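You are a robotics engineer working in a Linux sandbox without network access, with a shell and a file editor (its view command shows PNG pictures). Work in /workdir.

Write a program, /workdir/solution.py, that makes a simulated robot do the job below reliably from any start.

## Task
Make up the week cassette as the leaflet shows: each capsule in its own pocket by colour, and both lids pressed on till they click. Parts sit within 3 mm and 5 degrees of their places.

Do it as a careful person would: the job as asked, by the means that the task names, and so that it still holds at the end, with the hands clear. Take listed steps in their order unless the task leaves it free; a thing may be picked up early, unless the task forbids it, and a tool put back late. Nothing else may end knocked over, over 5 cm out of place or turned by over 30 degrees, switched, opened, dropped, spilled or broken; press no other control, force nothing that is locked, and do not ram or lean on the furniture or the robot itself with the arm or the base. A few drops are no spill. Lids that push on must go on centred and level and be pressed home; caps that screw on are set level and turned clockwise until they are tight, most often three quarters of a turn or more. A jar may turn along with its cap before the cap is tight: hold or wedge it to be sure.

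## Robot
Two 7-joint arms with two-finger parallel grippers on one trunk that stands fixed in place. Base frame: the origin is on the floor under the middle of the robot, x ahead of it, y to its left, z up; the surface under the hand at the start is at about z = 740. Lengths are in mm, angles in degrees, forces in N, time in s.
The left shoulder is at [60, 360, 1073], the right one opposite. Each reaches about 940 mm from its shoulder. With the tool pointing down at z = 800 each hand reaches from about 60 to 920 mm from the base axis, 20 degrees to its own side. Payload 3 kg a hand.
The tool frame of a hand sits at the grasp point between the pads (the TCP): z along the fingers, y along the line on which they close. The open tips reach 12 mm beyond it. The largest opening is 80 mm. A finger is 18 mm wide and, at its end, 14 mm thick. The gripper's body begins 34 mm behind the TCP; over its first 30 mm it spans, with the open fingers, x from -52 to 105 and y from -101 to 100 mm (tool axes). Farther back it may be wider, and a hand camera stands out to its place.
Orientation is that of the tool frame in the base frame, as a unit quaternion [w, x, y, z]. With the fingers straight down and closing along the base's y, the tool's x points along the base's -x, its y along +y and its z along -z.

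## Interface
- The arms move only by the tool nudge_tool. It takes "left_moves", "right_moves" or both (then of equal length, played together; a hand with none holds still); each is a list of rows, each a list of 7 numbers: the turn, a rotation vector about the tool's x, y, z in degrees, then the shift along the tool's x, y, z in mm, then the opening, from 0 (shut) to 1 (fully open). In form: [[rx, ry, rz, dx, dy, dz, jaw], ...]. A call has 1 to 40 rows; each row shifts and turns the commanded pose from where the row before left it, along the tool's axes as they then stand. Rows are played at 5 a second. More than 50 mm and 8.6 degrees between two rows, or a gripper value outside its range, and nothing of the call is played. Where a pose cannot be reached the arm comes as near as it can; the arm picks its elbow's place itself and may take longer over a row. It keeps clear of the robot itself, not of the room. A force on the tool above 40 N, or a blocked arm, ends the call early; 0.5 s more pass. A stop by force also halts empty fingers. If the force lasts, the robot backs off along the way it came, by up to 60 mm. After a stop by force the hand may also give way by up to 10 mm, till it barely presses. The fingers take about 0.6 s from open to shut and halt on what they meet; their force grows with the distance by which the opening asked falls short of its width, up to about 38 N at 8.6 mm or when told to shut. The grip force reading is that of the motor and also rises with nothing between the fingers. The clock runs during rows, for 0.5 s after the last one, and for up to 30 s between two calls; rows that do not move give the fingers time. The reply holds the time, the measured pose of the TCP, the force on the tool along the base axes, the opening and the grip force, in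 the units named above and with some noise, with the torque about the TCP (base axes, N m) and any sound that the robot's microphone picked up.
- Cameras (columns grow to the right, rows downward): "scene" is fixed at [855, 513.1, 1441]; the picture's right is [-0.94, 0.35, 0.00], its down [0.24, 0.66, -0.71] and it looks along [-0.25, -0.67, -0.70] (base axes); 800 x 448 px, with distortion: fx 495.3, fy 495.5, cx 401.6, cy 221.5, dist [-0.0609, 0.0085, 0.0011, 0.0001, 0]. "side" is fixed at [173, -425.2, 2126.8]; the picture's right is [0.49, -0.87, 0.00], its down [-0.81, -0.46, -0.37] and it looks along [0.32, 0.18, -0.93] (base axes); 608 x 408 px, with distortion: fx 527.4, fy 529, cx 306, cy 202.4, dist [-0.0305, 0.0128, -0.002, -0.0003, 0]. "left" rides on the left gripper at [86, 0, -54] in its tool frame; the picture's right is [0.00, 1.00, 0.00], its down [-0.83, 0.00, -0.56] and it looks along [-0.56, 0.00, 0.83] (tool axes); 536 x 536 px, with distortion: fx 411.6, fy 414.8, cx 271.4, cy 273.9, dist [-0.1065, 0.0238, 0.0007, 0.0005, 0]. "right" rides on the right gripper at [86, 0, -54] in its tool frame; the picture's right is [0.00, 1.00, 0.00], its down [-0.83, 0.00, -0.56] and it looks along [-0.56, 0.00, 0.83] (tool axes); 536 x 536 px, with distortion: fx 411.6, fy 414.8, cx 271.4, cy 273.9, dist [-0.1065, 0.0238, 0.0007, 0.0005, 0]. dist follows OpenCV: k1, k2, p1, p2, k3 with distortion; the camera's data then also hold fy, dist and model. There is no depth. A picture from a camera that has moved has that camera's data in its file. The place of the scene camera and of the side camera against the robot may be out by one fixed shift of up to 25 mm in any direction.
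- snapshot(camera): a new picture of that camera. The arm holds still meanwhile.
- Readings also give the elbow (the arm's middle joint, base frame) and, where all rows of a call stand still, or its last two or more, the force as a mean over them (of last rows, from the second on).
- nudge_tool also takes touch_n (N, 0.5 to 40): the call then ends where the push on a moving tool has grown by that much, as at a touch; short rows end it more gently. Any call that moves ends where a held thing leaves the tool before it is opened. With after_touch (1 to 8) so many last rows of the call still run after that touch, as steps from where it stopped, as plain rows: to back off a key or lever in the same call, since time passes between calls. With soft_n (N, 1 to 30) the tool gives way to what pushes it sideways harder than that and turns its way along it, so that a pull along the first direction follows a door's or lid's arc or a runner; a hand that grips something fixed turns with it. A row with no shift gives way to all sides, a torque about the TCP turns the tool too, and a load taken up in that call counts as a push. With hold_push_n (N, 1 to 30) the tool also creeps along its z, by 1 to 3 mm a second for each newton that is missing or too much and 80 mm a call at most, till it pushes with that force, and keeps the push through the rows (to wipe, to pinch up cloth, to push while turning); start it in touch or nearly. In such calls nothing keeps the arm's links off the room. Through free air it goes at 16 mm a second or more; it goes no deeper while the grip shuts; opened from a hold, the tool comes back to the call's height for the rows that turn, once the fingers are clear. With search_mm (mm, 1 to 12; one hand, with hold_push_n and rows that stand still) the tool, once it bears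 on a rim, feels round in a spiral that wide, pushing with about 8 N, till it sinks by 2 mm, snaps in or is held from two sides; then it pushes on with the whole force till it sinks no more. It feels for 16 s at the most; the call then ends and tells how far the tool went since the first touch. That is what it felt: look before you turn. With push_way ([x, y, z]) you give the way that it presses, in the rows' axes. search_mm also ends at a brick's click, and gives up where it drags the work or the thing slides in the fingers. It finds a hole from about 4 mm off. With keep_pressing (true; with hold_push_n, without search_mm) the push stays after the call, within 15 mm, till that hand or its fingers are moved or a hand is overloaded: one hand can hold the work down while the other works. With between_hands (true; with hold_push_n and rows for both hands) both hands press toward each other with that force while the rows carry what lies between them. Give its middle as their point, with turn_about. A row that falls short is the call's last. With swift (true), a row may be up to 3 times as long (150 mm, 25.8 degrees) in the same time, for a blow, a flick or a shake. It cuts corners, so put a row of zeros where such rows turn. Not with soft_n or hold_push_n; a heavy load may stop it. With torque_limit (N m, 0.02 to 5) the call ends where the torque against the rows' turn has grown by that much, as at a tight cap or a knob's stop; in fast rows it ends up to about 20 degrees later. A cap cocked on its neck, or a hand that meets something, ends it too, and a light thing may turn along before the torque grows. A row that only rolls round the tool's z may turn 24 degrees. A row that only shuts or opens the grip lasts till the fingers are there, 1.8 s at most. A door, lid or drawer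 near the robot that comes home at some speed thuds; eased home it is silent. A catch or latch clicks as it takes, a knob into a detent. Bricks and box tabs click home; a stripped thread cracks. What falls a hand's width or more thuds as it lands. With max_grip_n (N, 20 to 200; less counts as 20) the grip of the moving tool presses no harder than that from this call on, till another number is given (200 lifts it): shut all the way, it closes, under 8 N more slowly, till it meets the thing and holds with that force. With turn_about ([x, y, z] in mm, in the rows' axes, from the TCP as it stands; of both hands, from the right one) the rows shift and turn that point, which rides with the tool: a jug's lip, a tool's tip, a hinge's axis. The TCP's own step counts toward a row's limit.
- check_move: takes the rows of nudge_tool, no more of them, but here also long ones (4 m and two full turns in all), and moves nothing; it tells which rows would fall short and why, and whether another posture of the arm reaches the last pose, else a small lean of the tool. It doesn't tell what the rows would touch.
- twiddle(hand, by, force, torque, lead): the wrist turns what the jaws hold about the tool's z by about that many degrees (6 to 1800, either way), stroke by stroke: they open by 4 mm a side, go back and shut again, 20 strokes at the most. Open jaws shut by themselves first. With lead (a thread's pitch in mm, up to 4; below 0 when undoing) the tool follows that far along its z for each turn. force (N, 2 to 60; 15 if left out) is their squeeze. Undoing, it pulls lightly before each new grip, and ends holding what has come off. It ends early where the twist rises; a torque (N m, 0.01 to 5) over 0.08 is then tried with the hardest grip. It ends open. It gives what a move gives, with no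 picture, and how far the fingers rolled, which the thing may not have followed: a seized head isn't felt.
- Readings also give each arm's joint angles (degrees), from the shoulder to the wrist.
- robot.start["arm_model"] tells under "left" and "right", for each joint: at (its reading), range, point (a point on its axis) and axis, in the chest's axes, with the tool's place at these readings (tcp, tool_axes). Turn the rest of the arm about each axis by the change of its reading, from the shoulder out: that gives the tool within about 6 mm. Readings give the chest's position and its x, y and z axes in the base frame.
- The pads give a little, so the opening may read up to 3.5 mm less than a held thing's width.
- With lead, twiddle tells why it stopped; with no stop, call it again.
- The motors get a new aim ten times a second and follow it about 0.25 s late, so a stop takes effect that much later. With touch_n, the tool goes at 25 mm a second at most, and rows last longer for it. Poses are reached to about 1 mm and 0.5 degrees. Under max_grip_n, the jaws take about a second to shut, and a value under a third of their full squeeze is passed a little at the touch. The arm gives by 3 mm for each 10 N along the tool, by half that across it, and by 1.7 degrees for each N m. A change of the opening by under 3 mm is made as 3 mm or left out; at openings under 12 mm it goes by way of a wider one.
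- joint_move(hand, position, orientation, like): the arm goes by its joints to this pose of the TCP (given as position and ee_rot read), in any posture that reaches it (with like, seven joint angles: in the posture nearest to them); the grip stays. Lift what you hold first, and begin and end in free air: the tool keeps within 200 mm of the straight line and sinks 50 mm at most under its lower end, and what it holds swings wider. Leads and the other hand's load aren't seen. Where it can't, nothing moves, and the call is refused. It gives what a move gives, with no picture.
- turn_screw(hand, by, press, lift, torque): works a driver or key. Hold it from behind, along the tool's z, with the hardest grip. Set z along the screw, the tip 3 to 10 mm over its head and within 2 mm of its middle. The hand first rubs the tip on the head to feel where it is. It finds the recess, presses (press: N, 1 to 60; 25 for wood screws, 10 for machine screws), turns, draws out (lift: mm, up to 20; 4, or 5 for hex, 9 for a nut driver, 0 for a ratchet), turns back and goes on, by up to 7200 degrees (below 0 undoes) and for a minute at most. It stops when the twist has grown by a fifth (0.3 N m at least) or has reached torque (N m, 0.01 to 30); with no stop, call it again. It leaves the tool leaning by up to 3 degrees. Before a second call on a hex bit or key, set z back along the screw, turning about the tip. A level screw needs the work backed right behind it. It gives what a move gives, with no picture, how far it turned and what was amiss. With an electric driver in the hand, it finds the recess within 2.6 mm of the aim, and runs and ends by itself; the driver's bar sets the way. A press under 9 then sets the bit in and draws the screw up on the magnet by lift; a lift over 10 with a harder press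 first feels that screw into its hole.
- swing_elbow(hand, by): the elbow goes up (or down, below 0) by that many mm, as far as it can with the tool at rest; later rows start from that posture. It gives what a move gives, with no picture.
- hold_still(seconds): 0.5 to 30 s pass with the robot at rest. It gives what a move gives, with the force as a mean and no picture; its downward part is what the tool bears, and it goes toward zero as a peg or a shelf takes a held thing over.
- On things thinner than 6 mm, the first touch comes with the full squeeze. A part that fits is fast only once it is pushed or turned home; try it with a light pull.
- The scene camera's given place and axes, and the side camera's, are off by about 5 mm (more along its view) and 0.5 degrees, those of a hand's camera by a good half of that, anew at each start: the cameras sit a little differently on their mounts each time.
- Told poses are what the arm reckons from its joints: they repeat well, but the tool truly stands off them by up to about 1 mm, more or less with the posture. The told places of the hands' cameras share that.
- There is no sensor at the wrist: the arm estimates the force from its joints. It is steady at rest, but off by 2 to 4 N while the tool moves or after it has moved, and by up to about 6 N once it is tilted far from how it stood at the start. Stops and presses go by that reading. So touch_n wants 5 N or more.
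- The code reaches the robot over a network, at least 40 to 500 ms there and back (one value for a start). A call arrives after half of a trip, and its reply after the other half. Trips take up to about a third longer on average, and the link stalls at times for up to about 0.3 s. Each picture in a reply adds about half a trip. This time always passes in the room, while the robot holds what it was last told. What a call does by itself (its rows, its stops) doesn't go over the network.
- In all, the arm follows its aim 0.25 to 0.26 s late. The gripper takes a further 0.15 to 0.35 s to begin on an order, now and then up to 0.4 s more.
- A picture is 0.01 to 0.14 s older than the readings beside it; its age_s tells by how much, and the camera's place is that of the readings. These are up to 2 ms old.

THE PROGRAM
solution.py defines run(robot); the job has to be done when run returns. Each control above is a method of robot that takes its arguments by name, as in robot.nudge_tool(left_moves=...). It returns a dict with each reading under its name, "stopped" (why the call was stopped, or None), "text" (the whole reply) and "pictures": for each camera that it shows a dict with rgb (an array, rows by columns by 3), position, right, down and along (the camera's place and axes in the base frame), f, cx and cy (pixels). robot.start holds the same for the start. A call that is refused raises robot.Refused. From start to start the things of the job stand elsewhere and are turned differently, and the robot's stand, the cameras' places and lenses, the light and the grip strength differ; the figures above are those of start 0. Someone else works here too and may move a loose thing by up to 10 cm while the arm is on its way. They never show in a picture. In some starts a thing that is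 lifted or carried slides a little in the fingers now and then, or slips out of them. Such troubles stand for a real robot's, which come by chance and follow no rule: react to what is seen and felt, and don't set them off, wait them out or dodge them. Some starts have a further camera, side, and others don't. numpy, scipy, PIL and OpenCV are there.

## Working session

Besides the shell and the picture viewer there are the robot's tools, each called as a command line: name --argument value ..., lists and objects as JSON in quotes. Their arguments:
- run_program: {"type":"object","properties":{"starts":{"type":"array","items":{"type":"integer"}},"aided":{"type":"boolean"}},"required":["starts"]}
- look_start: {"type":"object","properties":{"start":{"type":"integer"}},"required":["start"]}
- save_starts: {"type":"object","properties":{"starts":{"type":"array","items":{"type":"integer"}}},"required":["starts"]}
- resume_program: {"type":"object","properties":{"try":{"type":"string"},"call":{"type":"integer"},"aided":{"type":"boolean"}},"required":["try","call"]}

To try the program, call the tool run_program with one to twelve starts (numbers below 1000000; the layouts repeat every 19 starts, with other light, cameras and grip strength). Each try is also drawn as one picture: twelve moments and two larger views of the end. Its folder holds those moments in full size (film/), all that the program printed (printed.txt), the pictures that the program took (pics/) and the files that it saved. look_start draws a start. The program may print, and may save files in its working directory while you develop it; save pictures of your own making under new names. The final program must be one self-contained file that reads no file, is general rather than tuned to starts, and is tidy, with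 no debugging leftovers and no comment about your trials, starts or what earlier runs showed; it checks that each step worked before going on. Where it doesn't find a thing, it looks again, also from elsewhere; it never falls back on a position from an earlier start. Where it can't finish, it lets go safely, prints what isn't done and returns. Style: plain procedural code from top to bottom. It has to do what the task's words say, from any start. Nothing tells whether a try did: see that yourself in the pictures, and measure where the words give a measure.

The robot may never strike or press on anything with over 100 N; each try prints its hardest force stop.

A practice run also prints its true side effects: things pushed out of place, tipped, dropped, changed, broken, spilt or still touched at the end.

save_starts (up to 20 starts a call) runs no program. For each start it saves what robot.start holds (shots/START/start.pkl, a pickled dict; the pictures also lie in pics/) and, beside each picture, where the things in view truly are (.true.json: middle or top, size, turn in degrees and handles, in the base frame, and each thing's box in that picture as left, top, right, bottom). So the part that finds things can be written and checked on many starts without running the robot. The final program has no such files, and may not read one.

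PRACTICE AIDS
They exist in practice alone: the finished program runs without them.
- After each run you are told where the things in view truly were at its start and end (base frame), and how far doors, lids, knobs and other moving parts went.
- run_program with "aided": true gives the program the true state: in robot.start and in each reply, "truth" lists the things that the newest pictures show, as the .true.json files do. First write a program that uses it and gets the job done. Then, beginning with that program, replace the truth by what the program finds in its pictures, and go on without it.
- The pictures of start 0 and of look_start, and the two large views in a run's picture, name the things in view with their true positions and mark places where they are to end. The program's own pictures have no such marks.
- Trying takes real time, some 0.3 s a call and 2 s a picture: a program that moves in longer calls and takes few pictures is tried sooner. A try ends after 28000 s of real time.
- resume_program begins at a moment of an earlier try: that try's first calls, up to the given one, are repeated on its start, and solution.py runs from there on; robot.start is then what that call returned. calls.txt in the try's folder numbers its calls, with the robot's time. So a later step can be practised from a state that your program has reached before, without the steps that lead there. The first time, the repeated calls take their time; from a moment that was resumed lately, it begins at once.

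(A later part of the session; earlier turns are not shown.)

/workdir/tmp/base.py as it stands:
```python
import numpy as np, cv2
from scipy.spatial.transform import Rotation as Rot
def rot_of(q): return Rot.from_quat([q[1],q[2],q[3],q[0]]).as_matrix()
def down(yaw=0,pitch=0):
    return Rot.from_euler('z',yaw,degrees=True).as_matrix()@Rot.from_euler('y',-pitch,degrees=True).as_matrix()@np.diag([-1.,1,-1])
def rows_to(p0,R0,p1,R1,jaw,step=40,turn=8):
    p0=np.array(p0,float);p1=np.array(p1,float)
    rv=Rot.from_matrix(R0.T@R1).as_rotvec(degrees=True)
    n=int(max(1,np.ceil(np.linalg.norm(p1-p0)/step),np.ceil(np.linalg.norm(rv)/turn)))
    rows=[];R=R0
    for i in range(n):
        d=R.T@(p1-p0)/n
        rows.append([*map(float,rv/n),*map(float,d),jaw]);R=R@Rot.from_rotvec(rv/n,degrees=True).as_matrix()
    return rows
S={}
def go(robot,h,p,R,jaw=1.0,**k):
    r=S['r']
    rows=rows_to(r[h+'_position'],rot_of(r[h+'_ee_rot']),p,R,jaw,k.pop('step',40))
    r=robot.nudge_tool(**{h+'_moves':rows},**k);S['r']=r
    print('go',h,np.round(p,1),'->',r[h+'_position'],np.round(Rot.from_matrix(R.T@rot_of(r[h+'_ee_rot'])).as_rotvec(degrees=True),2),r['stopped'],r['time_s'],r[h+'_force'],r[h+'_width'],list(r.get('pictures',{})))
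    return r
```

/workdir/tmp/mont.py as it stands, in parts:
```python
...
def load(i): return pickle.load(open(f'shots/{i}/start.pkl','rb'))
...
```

run_program --starts '[0]' --aided true

```text
start 0: the program ran to its end; ended at 33 s after 23 calls; force stops 0; side effects: none; picture: runs/002_start0/film.png
truly, at the start (base frame, mm): week cassette middle [663.0, -188.0, 747.0], turned -128.0 degrees; morning strip middle [565.0, -492.0, 753.0], turned -83.0 degrees; moringa capsule middle [553.0, 101.0, 749.0], turned 134.0 degrees; beetroot capsule middle [709.0, 102.0, 749.0], turned 7.0 degrees; moringa capsule middle [426.0, -62.0, 745.0], turned 52.0 degrees; beetroot capsule middle [709.0, 36.0, 749.0], turned 118.0 degrees; moringa capsule middle [516.0, -32.0, 745.0], turned -88.0 degrees; calcium capsule middle [769.0, 102.0, 749.0], turned -7.0 degrees; calcium capsule middle [762.0, 9.0, 749.0], turned 123.0 degrees; evening strip middle [633.0, -484.0, 753.0], turned -83.0 degrees; black seed capsule middle [628.0, 186.0, 749.0], turned 77.0 degrees; calcium capsule middle [746.0, 199.0, 749.0], turned 0.0 degrees; black seed capsule middle [649.0, 103.0, 749.0], turned -7.0 degrees; beetroot capsule middle [710.0, 152.0, 749.0], turned -7.0 degrees; black seed capsule middle [652.0, 35.0, 749.0], turned 5.0 degrees; moringa capsule middle [584.0, 172.0, 749.0], turned 109.0 degrees
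truly, at the end (base frame, mm): week cassette middle [663.0, -188.0, 747.0], turned -128.0 degrees; morning strip middle [565.0, -492.0, 753.0], turned -83.0 degrees; moringa capsule middle [553.0, 101.0, 749.0], turned 134.0 degrees; beetroot capsule middle [709.0, 102.0, 749.0], turned 7.0 degrees; moringa capsule middle [426.0, -62.0, 745.0], turned 52.0 degrees; beetroot capsule middle [709.0, 36.0, 749.0], turned 118.0 degrees; moringa capsule middle [516.0, -32.0, 745.0], turned -88.0 degrees; calcium capsule middle [769.0, 102.0, 749.0], turned -7.0 degrees; calcium capsule middle [762.0, 9.0, 749.0], turned 123.0 degrees; evening strip middle [633.0, -484.0, 753.0], turned -83.0 degrees; black seed capsule middle [628.0, 186.0, 749.0], turned 77.0 degrees; calcium capsule middle [746.0, 199.0, 749.0], turned 0.0 degrees; black seed capsule middle [649.0, 103.0, 749.0], turned -7.0 degrees; beetroot capsule middle [710.0, 152.0, 749.0], turned -7.0 degrees; black seed capsule middle [652.0, 35.0, 749.0], turned 5.0 degrees; moringa capsule middle [584.0, 172.0, 749.0], turned 109.0 degrees
right hand would fall short': 'row 1 (row 1: the arm is stretched; short by 262.0 mm and 0.0 degrees; no clear posture reaches the last pose from here)', 'truth': [{'name': 'week cassette', 'centre': [663.0, -188.0, 747.0], 'size': [192.0, 124.0, 14.0], 'yaw': -128.0, 'tilt': 0, 'foot_top_z': [740.0, 754.0]}, {'name': 'morning strip', 'centre': [565.0, -492.0, 753.0], 'size': [168.0, 38.0, 18.0], 'yaw': -83.0, 'tilt': 0, 'foot_top_z': [744.0, 762.0]}, {'name': 'moringa capsule', 'centre': [553.0, 101.0, 749.0], 'size': [25.0, 10.0, 10.0], 'yaw': 134.0, 'tilt': 2, 'foot_top_z': [744.0, 755.0]}, {'name': 'beetroot capsule', 'centre': [709.0, 102.0, 749.0], 'size': [25.0, 10.0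, 10.0], 'yaw': 7.0, 'tilt': 0, 'foot_top_z': [744.0, 754.0]}, {'name': 'moringa capsule', 'centre': [426.0, -62.0, 745.0], 'size': [25.0, 10.0, 10.0], 'yaw': 52.0, 'tilt': 0, 'foot_top_z': [740.0, 750.0]}, {'name': 'beetroot capsule', 'centre': [709.0, 36.0, 749.0], 'size': [25.0, 10.0, 10.0], 'yaw': 118.0, 'tilt': 0, 'foot_top_z': [744.0, 754.0]}, {'name': 'moringa capsule', 'centre': [516.0, -32.0, 745.0], 'size': [25.0, 10.0, 10.0], 'yaw': -88.0, 'tilt': 0, 'foot_top_z': [740.0, 750.0]}, {'name': 'calcium capsule', 'centre': [769.0, 102.0, 749.0], 'size': [25.0, 10.0, 10.0], 'yaw': -7.0, 'tilt': 0, 'foot_top_z': [744.0, 754.0]}, {'name': 'calcium capsule', 'centre': [762.0, 9.0, 749.0], 'size': [25.0, 10.0, 10.0], 'yaw': 123.0, 'tilt': 0, 'foot_top_z': [744.0, 754.0]}, {'name': 'evening strip', 'centre': [633.0, -484.0, 753.0], 'size': [168.0, 38.0, 18.0], 'yaw': -83.0, 'tilt': 0, 'foot_top_z': [744.0, 762.0]}, {'name': 'black seed capsule', 'centre': [628.0, 186.0, 749.0], 'size': [25.0, 10.0, 10.0], 'yaw': 77.0, 'tilt': 0, 'foot_top_z': [744.0, 754.0]}, {'name': 'calcium capsule', 'centre': [746.0, 199.0, 749.0], 'size': [25.0, 10.0, 10.0], 'yaw': 0.0, 'tilt': 0, 'foot_top_z': [744.0, 754.0]}, {'name': 'black seed capsule', 'centre': [649.0, 103.0, 749.0], 'size': [25.0, 10.0, 10.0], 'yaw': -7.0, 'tilt': 0, 'foot_top_z': [744.0, 754.0]}, {'name': 'beetroot capsule', 'centre': [710.0, 152.0, 749.0], 'size': [25.0, 10.0, 10.0], 'yaw': -7.0, 'tilt': 0, 'foot_top_z': [744.0, 754.0]}, {'name': 'black seed capsule', 'centre': [652.0, 35.0, 749.0], 'size': [25.0, 10.0, 10.0], 'yaw': 5.0, 'tilt': 0, 'foot_top_z': [744.0, 754.0]}, {'name': 'moringa capsule', 'centre': [584.0, 172.0, 749.0], 'size': [25.0, 10.0, 10.0], 'yaw': 109.0, 'tilt': 0, 'foot_top_z': [744.0, 754.0]}],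 'pictures': {}}
```

```bash
cd /workdir; ls -R runs/002_start0 | head -70; cut -c1-400 runs/002_start0/printed.txt; cat runs/002_start0/calls.txt | cut -c1-200 | head
```

```text
runs/002_start0:
calls.txt
film
film.png
pics
printed.txt
solution.py

runs/002_start0/film:
00_0s.png
01_5s.png
02_5s.png
03_12s.png
04_12s.png
05_19s.png
06_19s.png
07_24s.png
08_24s.png
09_29s.png
10_29s.png
11_33s.png

runs/002_start0/pics:
000_left.json
000_left.png
000_right.json
000_right.png
000_scene.json
000_scene.png
000_side.json
000_side.png
002_right.json
002_right.png
005_right.json
005_right.png
007_right.json
007_right.png
010_right.json
010_right.png
012_right.json
012_right.png
015_right.json
015_right.png
017_right.json
017_right.png
020_right.json
020_right.png
022_right.json
022_right.png
024_right.json
024_right.png
027_right.json
027_right.png
['Refused', 'start']
[{'name': 'week cassette', 'centre': [663.0, -188.0, 747.0], 'size': [192.0, 124.0, 14.0], 'yaw': -128.0, 'tilt': 0, 'foot_top_z': [740.0, 754.0]}, {'name': 'morning strip', 'centre': [565.0, -492.0, 753.0], 'size': [168.0, 38.0, 18.0], 'yaw': -83.0, 'tilt': 0, 'foot_top_z': [744.0, 762.0]}, {'name': 'moringa capsule', 'centre': [553.0, 101.0, 749.0], 'size': [25.0, 10.0, 10.0], 'yaw': 134.0, 'til
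go right [ 700 -140 1000] -> [700.4, -141.3, 999.6] [-0.06  0.04  0.25] None 2.3 [0.9, 0.5, -1.3] 80.0 []
time_s: 2.3
left_position: [563.7, 231.3, 1013.6]
left_ee_rot: [0.0, 0.0, 1.0, 0.0]
left_force: [-0.1, -1.8, 0.8]
left_torque: [0.17, -0.11, 0.02]
left_width: 80.0
left_gripper_force: 0.1
left_joint angles: [8.7, -0.9, 5.6, 128.6, 0.1, 52.2, 14.2]
left_elbow: [135.0, 340.0, 1390.0]
right_position: [700.4, -141.3, 999.6]
right_ee_rot: [0.216, 0.002, 0.976, 0.001]
right_force: [0.9, 0.5, -1.3]
right_torque: [0.02, 0.1, -0.25]
right_width: 80.0
right_gripper_force: 0.0
right_joint angles: [16.2, 17.5, 3.1, 114.0, -20.1, 26.1, 35.5]
right_elbow: [226.1, -306.9, 1350.0]
right joints allow a turn about the tool's z of: [130.0, -260.0]
chest position: [-0.1, -0.1, 1072.9]
chest axes: [[1.0, 0.0, 0.0], [0.0, 1.0, 0.0], [0.0, 0.0, 1.0]]
dict_keys(['stopped', 'text', 'time_s', 'left_position', 'left_ee_rot', 'left_force', 'left_torque', 'left_width', 'left_gripper_force', 'left_joint angles', 'left_elbow', 'right_position', 'right_ee_rot', 'right_force', 'right_torque', 'right_width', 'right_gripper_force', 'right_joint angles', 'right_elbow', "right joints allow a turn about the tool's z of", 'chest position', 'chest axes', 'trut
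taken dict_keys(['stopped', 'text', 'taken', 'truth', 'pictures'])
go right [ 760 -220  960] -> [759.6, -217.5, 960.4] [ 0.09 -0.18 -0.14] None 5.3 [1.9, -0.5, -1.2] 80.0 []
go right [760 -60 960] -> [760.9, -62.9, 960.4] [ 0.   -0.07  0.  ] None 8.5 [1.2, 1.0, -1.6] 80.0 []
go right [ 780 -220  900] -> [779.1, -216.8, 899.9] [-0.25  0.19 -0.07] None 12.0 [1.2, -0.7, -0.7] 80.0 []
go right [780 -60 900] -> [780.3, -62.5, 899.2] [ 0.23 -0.04 -0.04] None 15.2 [0.5, 0.0, -0.7] 80.0 []
go right [ 663 -188  860] -> [662.5, -186.6, 860.5] [-0.02 -0.08  0.11] None 18.7 [-1.1, 0.5, -0.7] 80.0 []
go right [ 663 -188  800] -> [663.3, -188.5, 800.5] [-0.11  0.34  0.  ] None 21.0 [-0.6, 0.3, 0.4] 80.0 []
go right [ 600 -490  850] -> [600.7, -489.9, 849.5] [-0.23  0.   -0.23] None 24.3 [-0.8, 1.3, -1.2] 80.0 []
go right [ 600 -490  800] -> [599.7, -489.9, 799.8] [ 0.11 -0.34  0.34] None 26.4 [-0.2, -0.3, -0.1] 80.0 []
go right [ 730 -470  800] -> [730.1, -469.6, 800.4] [ 0.    0.11 -0.11] None 28.9 [-1.1, 0.7, -1.4] 80.0 []
go right [ 730 -470  850] -> [730.0, -470.3, 849.0] [ 0.22 -0.04  0.05] None 31.4 [-1.2, 0.5, -0.7] 80.0 []
{'stopped': None, 'text': 'right hand would fall short: row 1 (row 1: the arm is stretched; short by 262.0 mm and 0.0 degrees; no clear posture reaches the last pose from here)', 'right hand would fall short': 'row 1 (row 1: the arm is stretched; short by 262.0 mm and 0.0 degrees; no clear posture reaches the last pose from here)', 'truth': [{'name': 'week cassette', 'centre': [663.0, -188.0, 747.
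1 2.3 s nudge_tool
2 2.8 s snapshot
3 5.3 s nudge_tool
4 5.7 s snapshot
5 8.5 s nudge_tool
6 9.1 s snapshot
7 12.0 s nudge_tool
8 12.5 s snapshot
9 15.2 s nudge_tool
10 15.6 s snapshot
```

```bash
cd /workdir; cat > tmp/m.py <<'E'
import sys,cv2,numpy as np
# m.py out cols scale rot files...
out,cols,sc,rot=sys.argv[1],int(sys.argv[2]),float(sys.argv[3]),int(sys.argv[4]); fs=sys.argv[5:]
ims=[]
for f in fs:
    im=cv2.imread(f)
    if rot: im=im[::-1,::-1]
    im=cv2.resize(im,None,fx=sc,fy=sc,interpolation=cv2.INTER_CUBIC if sc>1 else cv2.INTER_AREA)
    cv2.putText(im,f.split('/')[-1][:-4],(5,15),0,.5,(0,0,255),1); ims.append(im)
H=max(i.shape[0] for i in ims);W=max(i.shape[1] for i in ims)
ims=[np.pad(i,((0,H-i.shape[0]),(0,W-i.shape[1]),(0,0))) for i in ims]
while len(ims)%cols: ims.append(ims[0]*0)
cv2.imwrite(out,np.vstack([np.hstack(ims[k:k+cols]) for k in range(0,len(ims),cols)]))
E
P=runs/002_start0/pics; python3 tmp/m.py tmp/a.png 2 1.6 1 $P/007_right.png $P/005_right.png $P/012_right.png $P/010_right.png;  python3 tmp/m.py tmp/b.png 3 1.2 1 $P/015_right.png $P/017_right.png $P/020_right.png $P/022_right.png $P/024_right.png $P/027_right.png
```

```text
(no output)
```

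View /workdir/tmp/a.png

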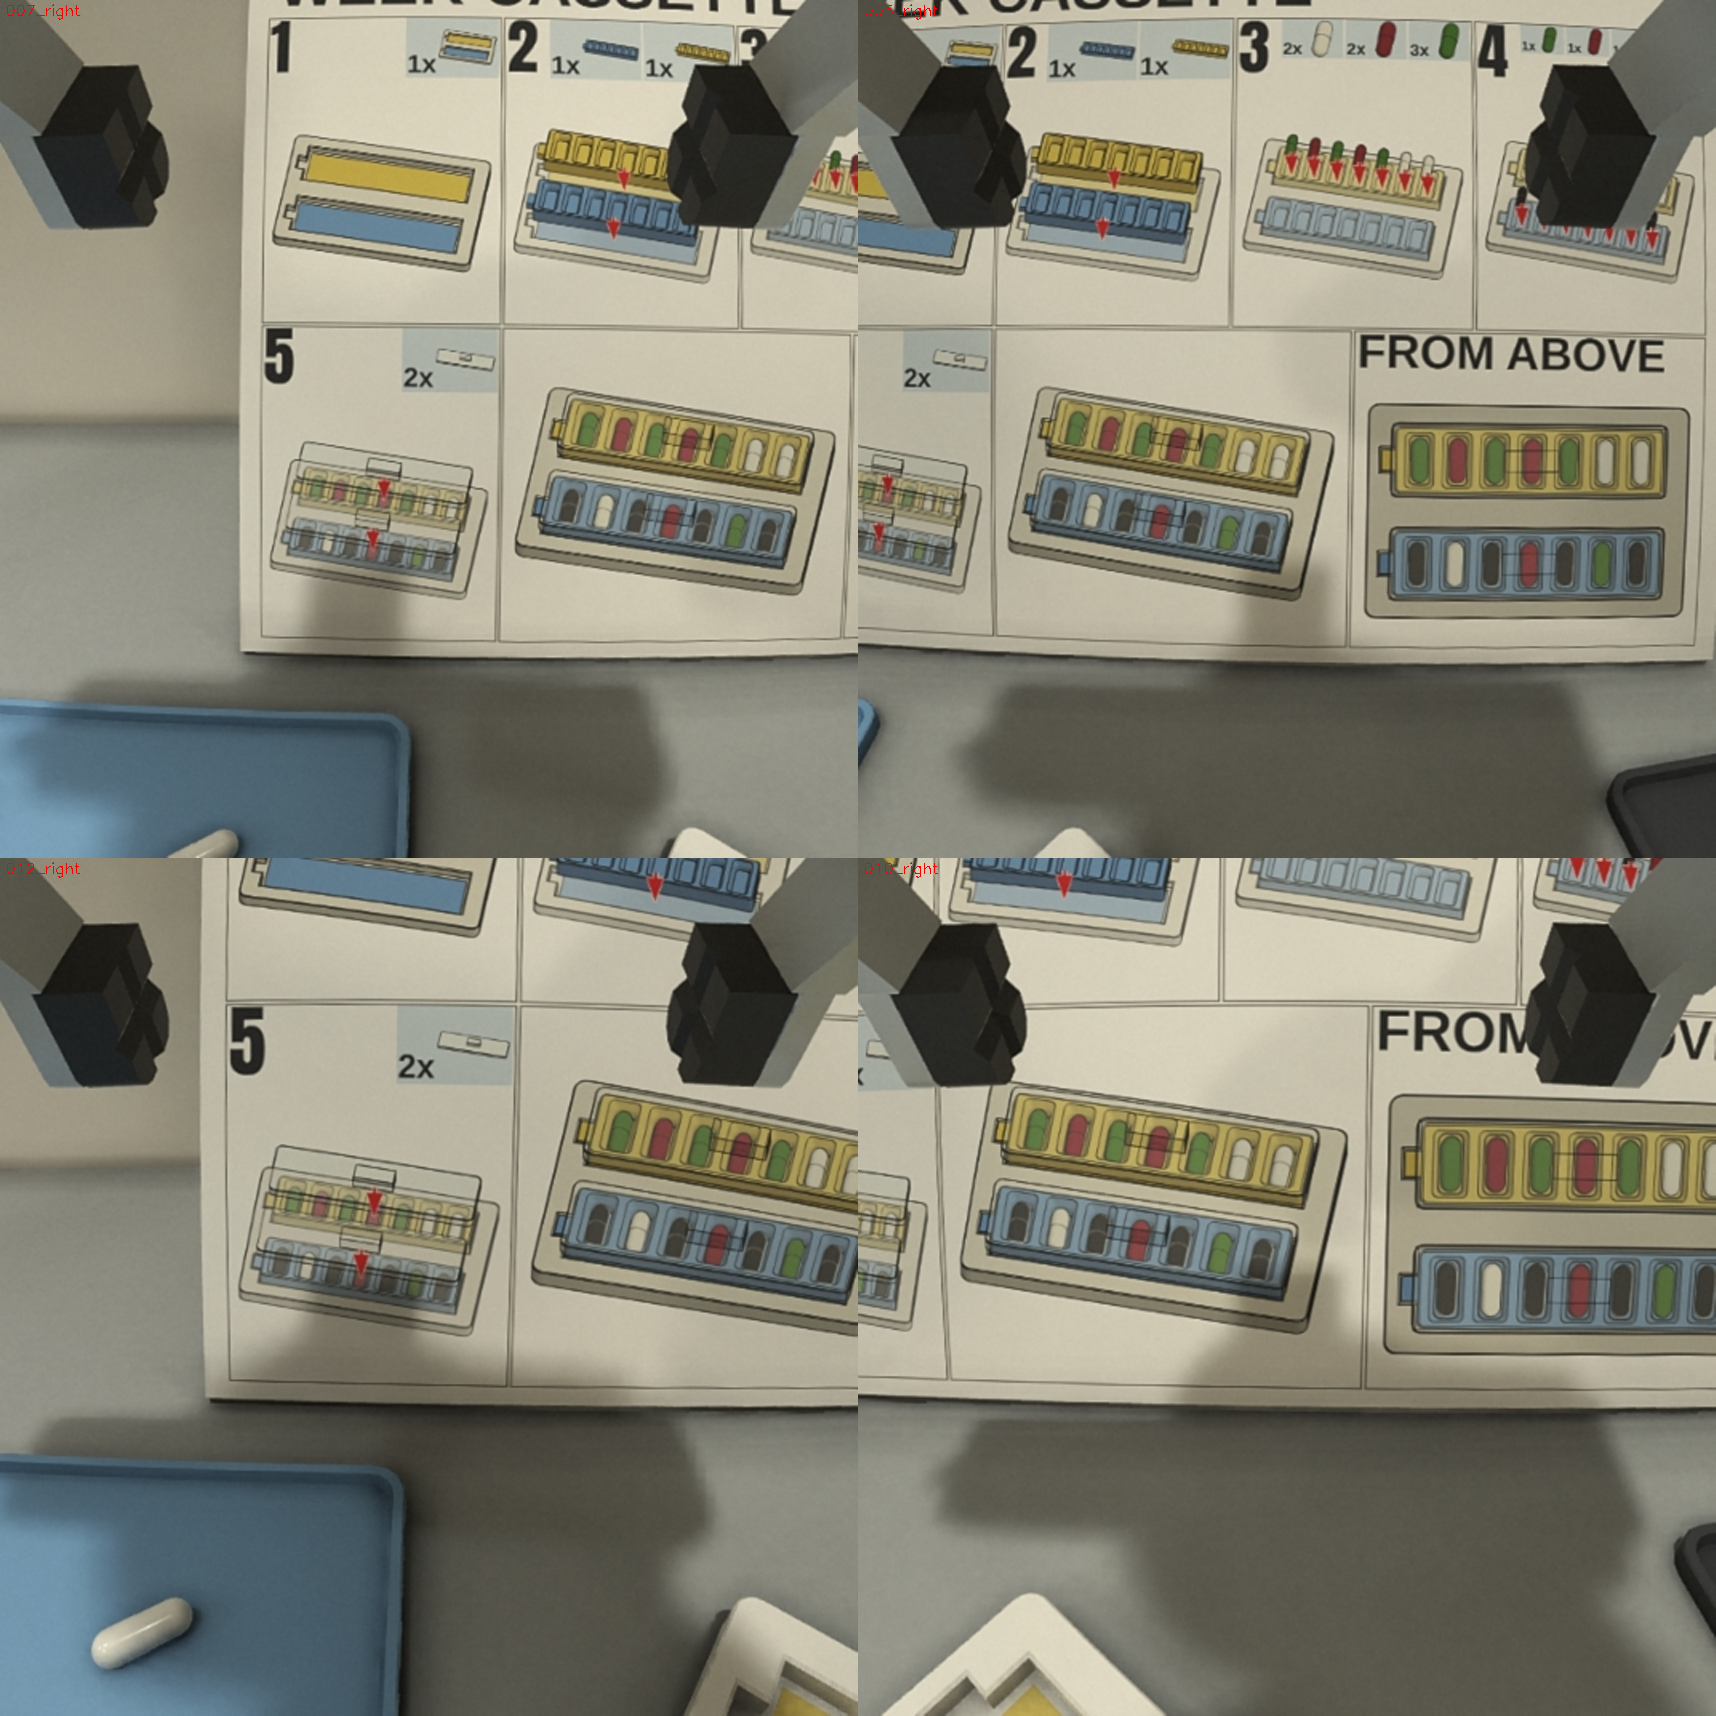

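View /workdir/tmp/b.png

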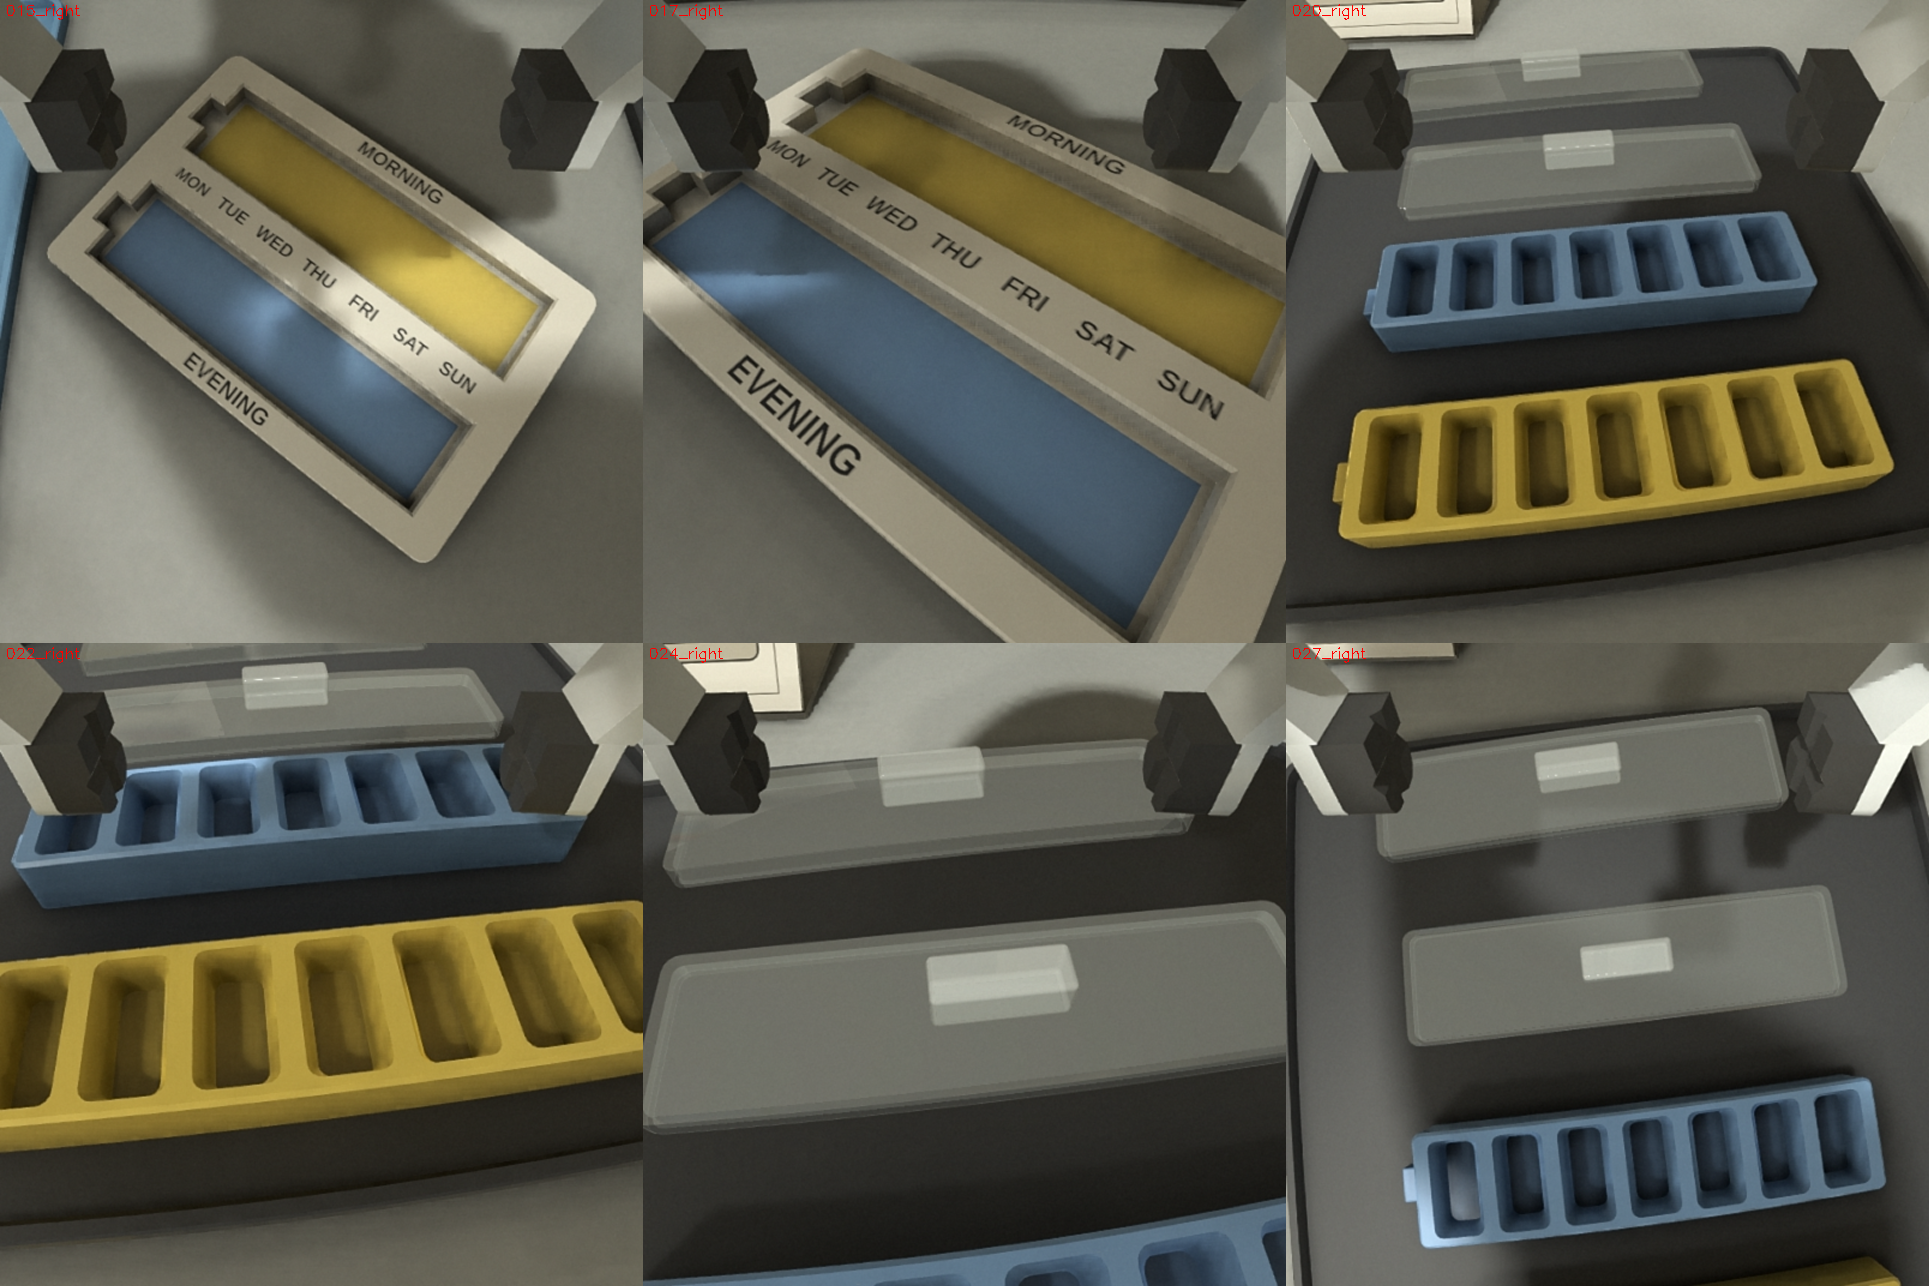

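```bash
cd /workdir; cat tmp/base.py > solution.py; cat >> solution.py <<'E'
import pickle
def run(robot):
    S['r']=robot.start
    log=[]
    def snap(tag,h='right'):
        r=robot.hold_still(seconds=0.5); S['r']=r
        s=robot.snapshot(camera=h)
        print('   settled',r[h+'_position'],r[h+'_ee_rot'],r[h+'_width'])
        log.append(dict(tag=tag,pic=s['pictures'][h],r={k:v for k,v in r.items() if k not in('pictures','truth','text')}))
    def view(tag,pt,yaw,pitch,dist,h='right'):
        R=down(yaw,pitch)
        cam=np.array(pt)-R@np.array([-0.5628,0,0.8265])*dist
        p=cam-R@np.array([86,0,-54.])
        go(robot,h,p,R); snap(tag,h)
    c=[663,-188,750]
    go(robot,'left',[500,400,1013],down())
    for yaw,pitch,d in [(0,-30,260),(0,0,260),(-38,-30,200),(-38,0,220),(50,0,240),(50,-20,220),(100,0,240),(-90,0,240),(-128,0,240)]:
        view('cas',c,yaw,pitch,d)
    go(robot,'right',[600,-300,950],down(-30))
    for yaw,pitch,d in [(7,-34,200),(7,0,200),(7,25,220),(60,0,220),(97,0,220),(97,-30,200),(-40,0,220),(-83,0,220)]:
        view('strip',[600,-488,760],yaw,pitch,d)
    for yaw,pitch,d in [(-83,0,220),(-40,0,200),(7,-34,200),(7,0,200),(7,25,200),(60,0,200),(97,0,200)]:
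        view('lid',[725,-473,750],yaw,pitch,d)
    go(robot,'right',[560,-300,900],down(0))
    for j in [1,.75,.5,.25,.125,0]:
        r=robot.nudge_tool(right_moves=[[0,0,0,0,0,0,j]]); print(j,r['right_width'],r['right_gripper_force'],r['time_s']); snap('fing')
    for d in [[0,.5,0],[0,.5,0],[0,.5,0],[0,.5,0],[0,-.5,0],[0,-.5,0],[0,-.5,0],[0,-.5,0],[0,-.5,0],[.5,0,0],[.5,0,0],[.5,0,0],[-.5,0,0],[-.5,0,0],[-.5,0,0],[0,0,.5],[0,0,.5],[0,0,-.5],[0,0,-.5],[0,0,0],[0,30,0],[0,0,0],[0,0,0],[0,-30,0],[0,0,0],[0,0,0]]:
        r=robot.nudge_tool(right_moves=[[0,0,0,*d,0]]); print(d,r['right_position'],r['right_ee_rot'],r['time_s'])
    r=robot.nudge_tool(right_moves=[[0,0,8,40,0,0,0]]*5+[[0,0,0,0,0,0,0]]*3); print(d,r['right_position'],r['right_ee_rot'],r['time_s'])
    pickle.dump(log,open('log.pkl','wb'))
E
```

```text
(no output)
```

run_program --starts '[0]'

```text
start 0: the program ran to its end; ended at 169 s after 120 calls; force stops 0; side effects: none; picture: runs/003_start0/film.png
truly, at the start (base frame, mm): week cassette middle [663.0, -188.0, 747.0], turned -128.0 degrees; morning strip middle [565.0, -492.0, 753.0], turned -83.0 degrees; moringa capsule middle [553.0, 101.0, 749.0], turned 134.0 degrees; beetroot capsule middle [709.0, 102.0, 749.0], turned 7.0 degrees; moringa capsule middle [426.0, -62.0, 745.0], turned 52.0 degrees; beetroot capsule middle [709.0, 36.0, 749.0], turned 118.0 degrees; moringa capsule middle [516.0, -32.0, 745.0], turned -88.0 degrees; calcium capsule middle [769.0, 102.0, 749.0], turned -7.0 degrees; calcium capsule middle [762.0, 9.0, 749.0], turned 123.0 degrees; evening strip middle [633.0, -484.0, 753.0], turned -83.0 degrees; black seed capsule middle [628.0, 186.0, 749.0], turned 77.0 degrees;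 calcium capsule middle [746.0, 199.0, 749.0], turned 0.0 degrees; black seed capsule middle [649.0, 103.0, 749.0], turned -7.0 degrees; beetroot capsule middle [710.0, 152.0, 749.0], turned -7.0 degrees; black seed capsule middle [652.0, 35.0, 749.0], turned 5.0 degrees; moringa capsule middle [584.0, 172.0, 749.0], turned 109.0 degrees
truly, at the end (base frame, mm): week cassette middle [663.0, -188.0, 747.0], turned -128.0 degrees; morning strip middle [565.0, -492.0, 753.0], turned -83.0 degrees; moringa capsule middle [553.0, 101.0, 749.0], turned 134.0 degrees; beetroot capsule middle [709.0, 102.0, 749.0], turned 7.0 degrees; moringa capsule middle [426.0, -62.0, 745.0], turned 52.0 degrees; beetroot capsule middle [709.0, 36.0, 749.0], turned 118.0 degrees; moringa capsule middle [516.0, -32.0, 745.0], turned -88.0 degrees; calcium capsule middle [769.0, 102.0, 749.0], turned -7.0 degrees; calcium capsule middle [762.0, 9.0, 749.0], turned 123.0 degrees; evening strip middle [633.0, -484.0, 753.0], turned -83.0 degrees; black seed capsule middle [628.0, 186.0, 749.0], turned 77.0 degrees; calcium capsule middle [746.0, 199.0, 749.0], turned 0.0 degrees; black seed capsule middle [649.0, 103.0, 749.0], turned -7.0 degrees; beetroot capsule middle [710.0, 152.0, 749.0], turned -7.0 degrees; black seed capsule middle [652.0, 35.0, 749.0], turned 5.0 degrees; moringa capsule middle [584.0, 172.0, 749.0], turned 109.0 degrees
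00  900] -> [561.4, -299.6, 900.6] [0.23 0.   0.11] None 115.6 [0.4, -1.1, -1.1] 80.0 []
1 80.0 0.0 116.7
   settled [561.4, -299.6, 900.6] [-0.001, -0.002, 1.0, -0.001] 80.0
0.75 60.0 0.1 120.5
   settled [561.4, -299.6, 900.6] [-0.001, 0.002, 1.0, -0.001] 60.0
0.5 40.0 0.1 123.9
   settled [561.4, -299.6, 900.6] [-0.001, 0.002, 1.0, -0.001] 40.0
0.25 20.0 0.0 127.6
   settled [561.4, -299.6, 900.6] [-0.001, 0.002, 1.0, -0.001] 20.0
0.125 10.0 0.0 131.2
   settled [561.4, -299.6, 900.6] [-0.001, 0.002, 1.0, -0.001] 10.0
0 0.0 29.9 134.7
   settled [561.4, -299.6, 900.6] [-0.001, 0.002, 1.0, -0.001] 0.0
[0, 0.5, 0] [561.4, -299.6, 900.6] [-0.001, 0.002, 1.0, -0.001] 137.9
[0, 0.5, 0] [561.9, -298.7, 900.4] [-0.001, 0.002, 1.0, -0.001] 139.1
[0, 0.5, 0] [560.6, -298.5, 900.5] [-0.001, 0.002, 1.0, -0.001] 140.2
[0, 0.5, 0] [561.2, -297.5, 900.5] [-0.001, 0.002, 1.0, -0.001] 141.4
[0, -0.5, 0] [561.1, -297.6, 900.5] [-0.001, 0.002, 1.0, -0.001] 142.6
[0, -0.5, 0] [561.0, -298.5, 900.8] [-0.001, 0.002, 1.0, -0.001] 143.7
[0, -0.5, 0] [561.0, -298.4, 900.7] [-0.001, 0.002, 1.0, -0.001] 144.8
[0, -0.5, 0] [561.5, -299.7, 900.5] [-0.001, 0.002, 1.0, -0.001] 146.1
[0, -0.5, 0] [561.5, -299.6, 900.5] [-0.001, 0.002, 1.0, -0.001] 147.2
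[0.5, 0, 0] [561.5, -299.6, 900.5] [-0.001, 0.002, 1.0, -0.001] 148.4
[0.5, 0, 0] [560.0, -300.5, 900.6] [-0.001, 0.002, 1.0, -0.001] 149.5
[0.5, 0, 0] [560.1, -300.5, 900.5] [-0.001, 0.002, 1.0, -0.001] 150.7
[-0.5, 0, 0] [560.1, -300.5, 900.5] [-0.001, 0.002, 1.0, -0.001] 151.8
[-0.5, 0, 0] [560.1, -300.5, 900.5] [-0.001, 0.002, 1.0, -0.001] 152.9
[-0.5, 0, 0] [561.7, -299.6, 900.5] [-0.001, 0.002, 1.0, -0.001] 154.0
[0, 0, 0.5] [561.7, -299.6, 900.5] [-0.001, 0.002, 1.0, -0.001] 155.2
[0, 0, 0.5] [561.4, -299.8, 899.5] [-0.001, 0.002, 1.0, -0.001] 156.3
[0, 0, -0.5] [561.4, -299.9, 899.9] [-0.001, 0.002, 1.0, -0.001] 157.4
[0, 0, -0.5] [561.5, -300.0, 900.9] [-0.001, 0.002, 1.0, -0.001] 158.6
[0, 0, 0] [561.5, -300.0, 900.8] [-0.001, 0.002, 1.0, -0.001] 159.7
[0, 30, 0] [561.1, -270.1, 900.5] [-0.002, 0.004, 1.0, -0.001] 160.9
[0, 0, 0] [560.8, -270.3, 900.7] [-0.001, 0.003, 1.0, -0.001] 162.0
[0, 0, 0] [560.8, -270.3, 900.7] [-0.001, 0.003, 1.0, -0.001] 163.1
[0, -30, 0] [561.2, -300.3, 900.7] [-0.001, 0.003, 1.0, -0.001] 164.3
[0, 0, 0] [561.5, -300.6, 900.7] [-0.001, 0.004, 1.0, -0.001] 165.4
[0, 0, 0] [561.5, -300.6, 900.6] [-0.001, 0.004, 1.0, -0.001] 166.6
[0, 0, 0] [372.7, -245.7, 901.8] [-0.002, 0.343, 0.939, -0.003] 169.1
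```

```bash
cd /workdir; head -52 runs/003_start0/printed.txt | cut -c1-150; ls runs/003_start0; python3 - <<'E'
import pickle,cv2,numpy as np
L=pickle.load(open('runs/003_start0/log.pkl','rb'))
ims=[cv2.resize(l['pic']['rgb'][::-1,::-1,::-1],(320,320),interpolation=cv2.INTER_AREA) for l in L]
cv2.imwrite('tmp/a.png',np.vstack([np.hstack(ims[k:k+6]) for k in range(0,30,6)]))
f=[l for l in L if l['tag']=='fing']
g=lambda im:(255*(im/255.)**0.6).astype(np.uint8)
cv2.imwrite('tmp/b.png',np.vstack([cv2.resize(g(f[i]['pic']['rgb'][::-1,::-1,::-1][0:170]),None,fx=2.5,fy=2.5,interpolation=cv2.INTER_CUBIC) for i in (0,3,5)]))
E
```

```text
go left [ 500  400 1013] -> [499.9, 400.2, 1012.9] [ 0.11 -0.11  0.11] None 1.8 [-1.0, -1.6, -0.4] 80.0 []
go right [ 691.2 -188.   919.5] -> [690.9, -188.1, 920.3] [-0.03  0.02  0.11] None 3.8 [-1.8, 1.0, 1.5] 80.0 []
   settled [690.9, -187.9, 919.2] [-0.258, 0.001, 0.966, 0.001] 80.0
go right [ 602.7 -188.   910.9] -> [602.3, -188.1, 912.1] [ 0.11 -0.11 -0.11] None 7.9 [0.4, 0.5, -0.8] 80.0 []
   settled [602.6, -188.1, 911.7] [0.0, -0.002, 1.0, -0.001] 80.0
go right [ 688.7 -208.1  859.7] -> [689.0, -207.7, 859.4] [ 0.1  -0.02  0.21] None 12.5 [-3.2, 1.9, -0.1] 80.0 []
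   settled [689.0, -208.2, 859.2] [-0.244, 0.314, 0.914, 0.083] 80.0
go right [ 633.2 -164.7  877.8] -> [633.6, -165.5, 877.8] [0.04 0.11 0.07] None 16.3 [0.0, 0.2, 0.5] 80.0 []
   settled [633.4, -164.9, 878.1] [-0.003, 0.325, 0.946, 0.001] 80.0
go right [ 631.5 -225.6  894.4] -> [631.3, -225.7, 895.2] [0.21 0.1  0.1 ] None 21.7 [-0.7, 0.5, 0.2] 80.0 []
   settled [631.2, -225.6, 894.9] [0.0, -0.42, 0.908, -0.002] 80.0
go right [ 668.3 -181.7  883.1] -> [668.0, -182.0, 882.7] [ 0.01 -0.42  0.05] None 25.4 [-1.8, -1.1, -0.1] 80.0 []
   settled [667.9, -181.8, 882.5] [-0.153, -0.416, 0.894, -0.071] 80.0
go right [ 671.5 -236.3  894.4] -> [671.7, -235.7, 895.2] [-0.04  0.48 -0.39] None 29.9 [-0.9, 1.3, -0.3] 80.0 []
   settled [671.7, -235.9, 894.7] [0.005, 0.767, -0.642, 0.002] 80.0
go right [ 663.  -138.9  894.4] -> [663.5, -140.7, 896.0] [-0.    0.65  1.94] None 37.6 [-0.9, 0.4, 0.5] 80.0 []
   settled [663.8, -140.1, 894.8] [-0.003, 0.719, 0.695, 0.002] 80.0
go right [ 693.2 -149.3  894.4] -> [692.8, -149.5, 893.9] [0.   0.   0.05] None 41.5 [-1.5, 0.7, -0.9] 80.0 []
   settled [692.7, -149.5, 893.9] [0.0, 0.899, 0.438, 0.0] 80.0
go right [ 600 -300  950] -> [662.1, -199.1, 912.6] [-0.13 -0.47 65.43] None 45.5 [0.5, 0.9, -0.3] 80.0 []
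go right [ 639.9 -483.1  867.1] -> [661.9, -198.8, 913.0] [-30.16 -24.83  99.23] None 46.7 [0.2, 0.1, 0.1] 80.0 []
   settled [661.8, -198.8, 913.0] [0.003, 0.74, 0.672, -0.001] 80.0
go right [ 573.6 -491.2  871.3] -> [661.8, -198.8, 913.0] [  0.16  -0.39 102.51] None 49.9 [0.2, 0.2, 0.2] 80.0 []
   settled [661.8, -198.8, 913.0] [0.003, 0.74, 0.672, -0.001] 80.0
go right [ 512.4 -498.8  859.9] -> [661.4, -201.1, 912.1] [ 22.34  17.61 100.07] None 53.5 [-0.3, -0.6, -1.3] 80.0 []
   settled [661.4, -201.2, 912.1] [0.004, 0.737, 0.676, -0.001] 80.0
go right [ 581.1 -520.7  887.8] -> [661.4, -201.2, 912.1] [  0.45  -0.47 154.94] None 56.8 [-0.4, -0.6, -1.2] 80.0 []
   settled [661.4, -201.3, 912.1] [0.004, 0.737, 0.676, -0.001] 80.0
go right [ 604.6 -525.5  887.8] -> [603.0, -525.0, 887.5] [ 0.1  -0.24  0.35] None 64.2 [0.2, 1.7, -0.8] 80.0 []
   settled [602.9, -525.0, 887.6] [-0.002, 0.747, -0.665, -0.001] 80.0
go right [ 596.  -455.6  869.7] -> [595.7, -455.7, 869.0] [-0.21  0.29  0.31] None 68.1 [1.6, -2.8, 0.0] 80.0 []
   settled [595.8, -455.4, 869.1] [0.172, 0.722, -0.641, 0.193] 80.0
go right [ 571.  -463.7  887.8] -> [571.0, -464.0, 887.8] [-0.07  0.15 -0.01] None 74.8 [1.1, -0.4, 0.1] 80.0 []
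   settled [571.0, -463.9, 887.8] [-0.002, 0.34, 0.94, 0.002] 80.0
go right [ 595.4 -450.5  887.8] -> [595.5, -450.9, 887.8] [-0.38 -0.43  0.27] None 79.2 [-0.9, -1.7, -0.5] 80.0 []
   settled [595.4, -450.9, 887.7] [0.004, 0.663, 0.748, 0.001] 80.0
go right [ 720.4 -435.5  877.8] -> [720.5, -434.2, 877.0] [ 0.41 -0.06  0.03] None 83.5 [-1.4, 0.0, -1.1] 80.0 []
   settled [720.4, -434.4, 877.1] [-0.001, 0.663, 0.749, -0.002] 80.0
go right [ 704.7 -455.9  861.3] -> [704.7, -455.8, 861.7] [ 0.15  0.07 -0.23] None 87.8 [-0.3, 0.6, -0.9] 80.0 []
   settled [704.8, -456.2, 861.7] [-0.001, 0.343, 0.939, -0.001] 80.0
go right [ 764.9 -468.1  857.1] -> [752.2, -465.8, 858.2] [-2.73 -6.22  8.31] None 92.8 [-1.2, -0.6, 0.5] 80.0 []
   settled [752.2, -465.7, 858.1] [-0.239, 0.018, 0.971, -0.013] 80.0
go right [ 698.6 -476.2  861.3] -> [699.4, -475.6, 861.2] [ 0.1   0.24 -0.22] None 97.0 [0.7, 0.2, -0.7] 80.0 []
   settled [699.3, -475.8, 861.1] [-0.002, -0.063, 0.998, -0.001] 80.0
go right [ 654.4 -481.7  839.6] -> [654.3, -482.0, 839.6] [-0.08 -0.35 -0.03] None 100.9 [1.8, 0.4, 0.3] 80.0 []
   settled [654.0, -481.8, 839.6] [0.217, -0.06, 0.974, 0.014] 80.0
go right [ 711.7 -496.   861.3] -> [711.4, -496.4, 861.2] [-0.1  -0.06  0.16] None 105.6 [0.1, -0.2, -0.7] 80.0 []
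   settled [711.5, -496.0, 861.2] [0.0, -0.499, 0.867, 0.0] 80.0
go right [ 728.2 -499.4  861.3] -> [728.0, -499.8, 861.1] [ 0.08  0.09 -0.22] None 109.9 [-1.1, 0.5, 0.5] 80.0 []
   settled [727.9, -499.8, 861.2] [-0.001, 0.75, -0.662, 0.002] 80.0
go right [ 560 -300  900] -> [561.4, -299.6, 900.6] [0.23 0.   0.11] None 115.6 [0.4, -1.1, -1.1] 80.0 []
1 80.0 0.0 116.7
calls.txt
film
film.png
log.pkl
pics
printed.txt
solution.py
```

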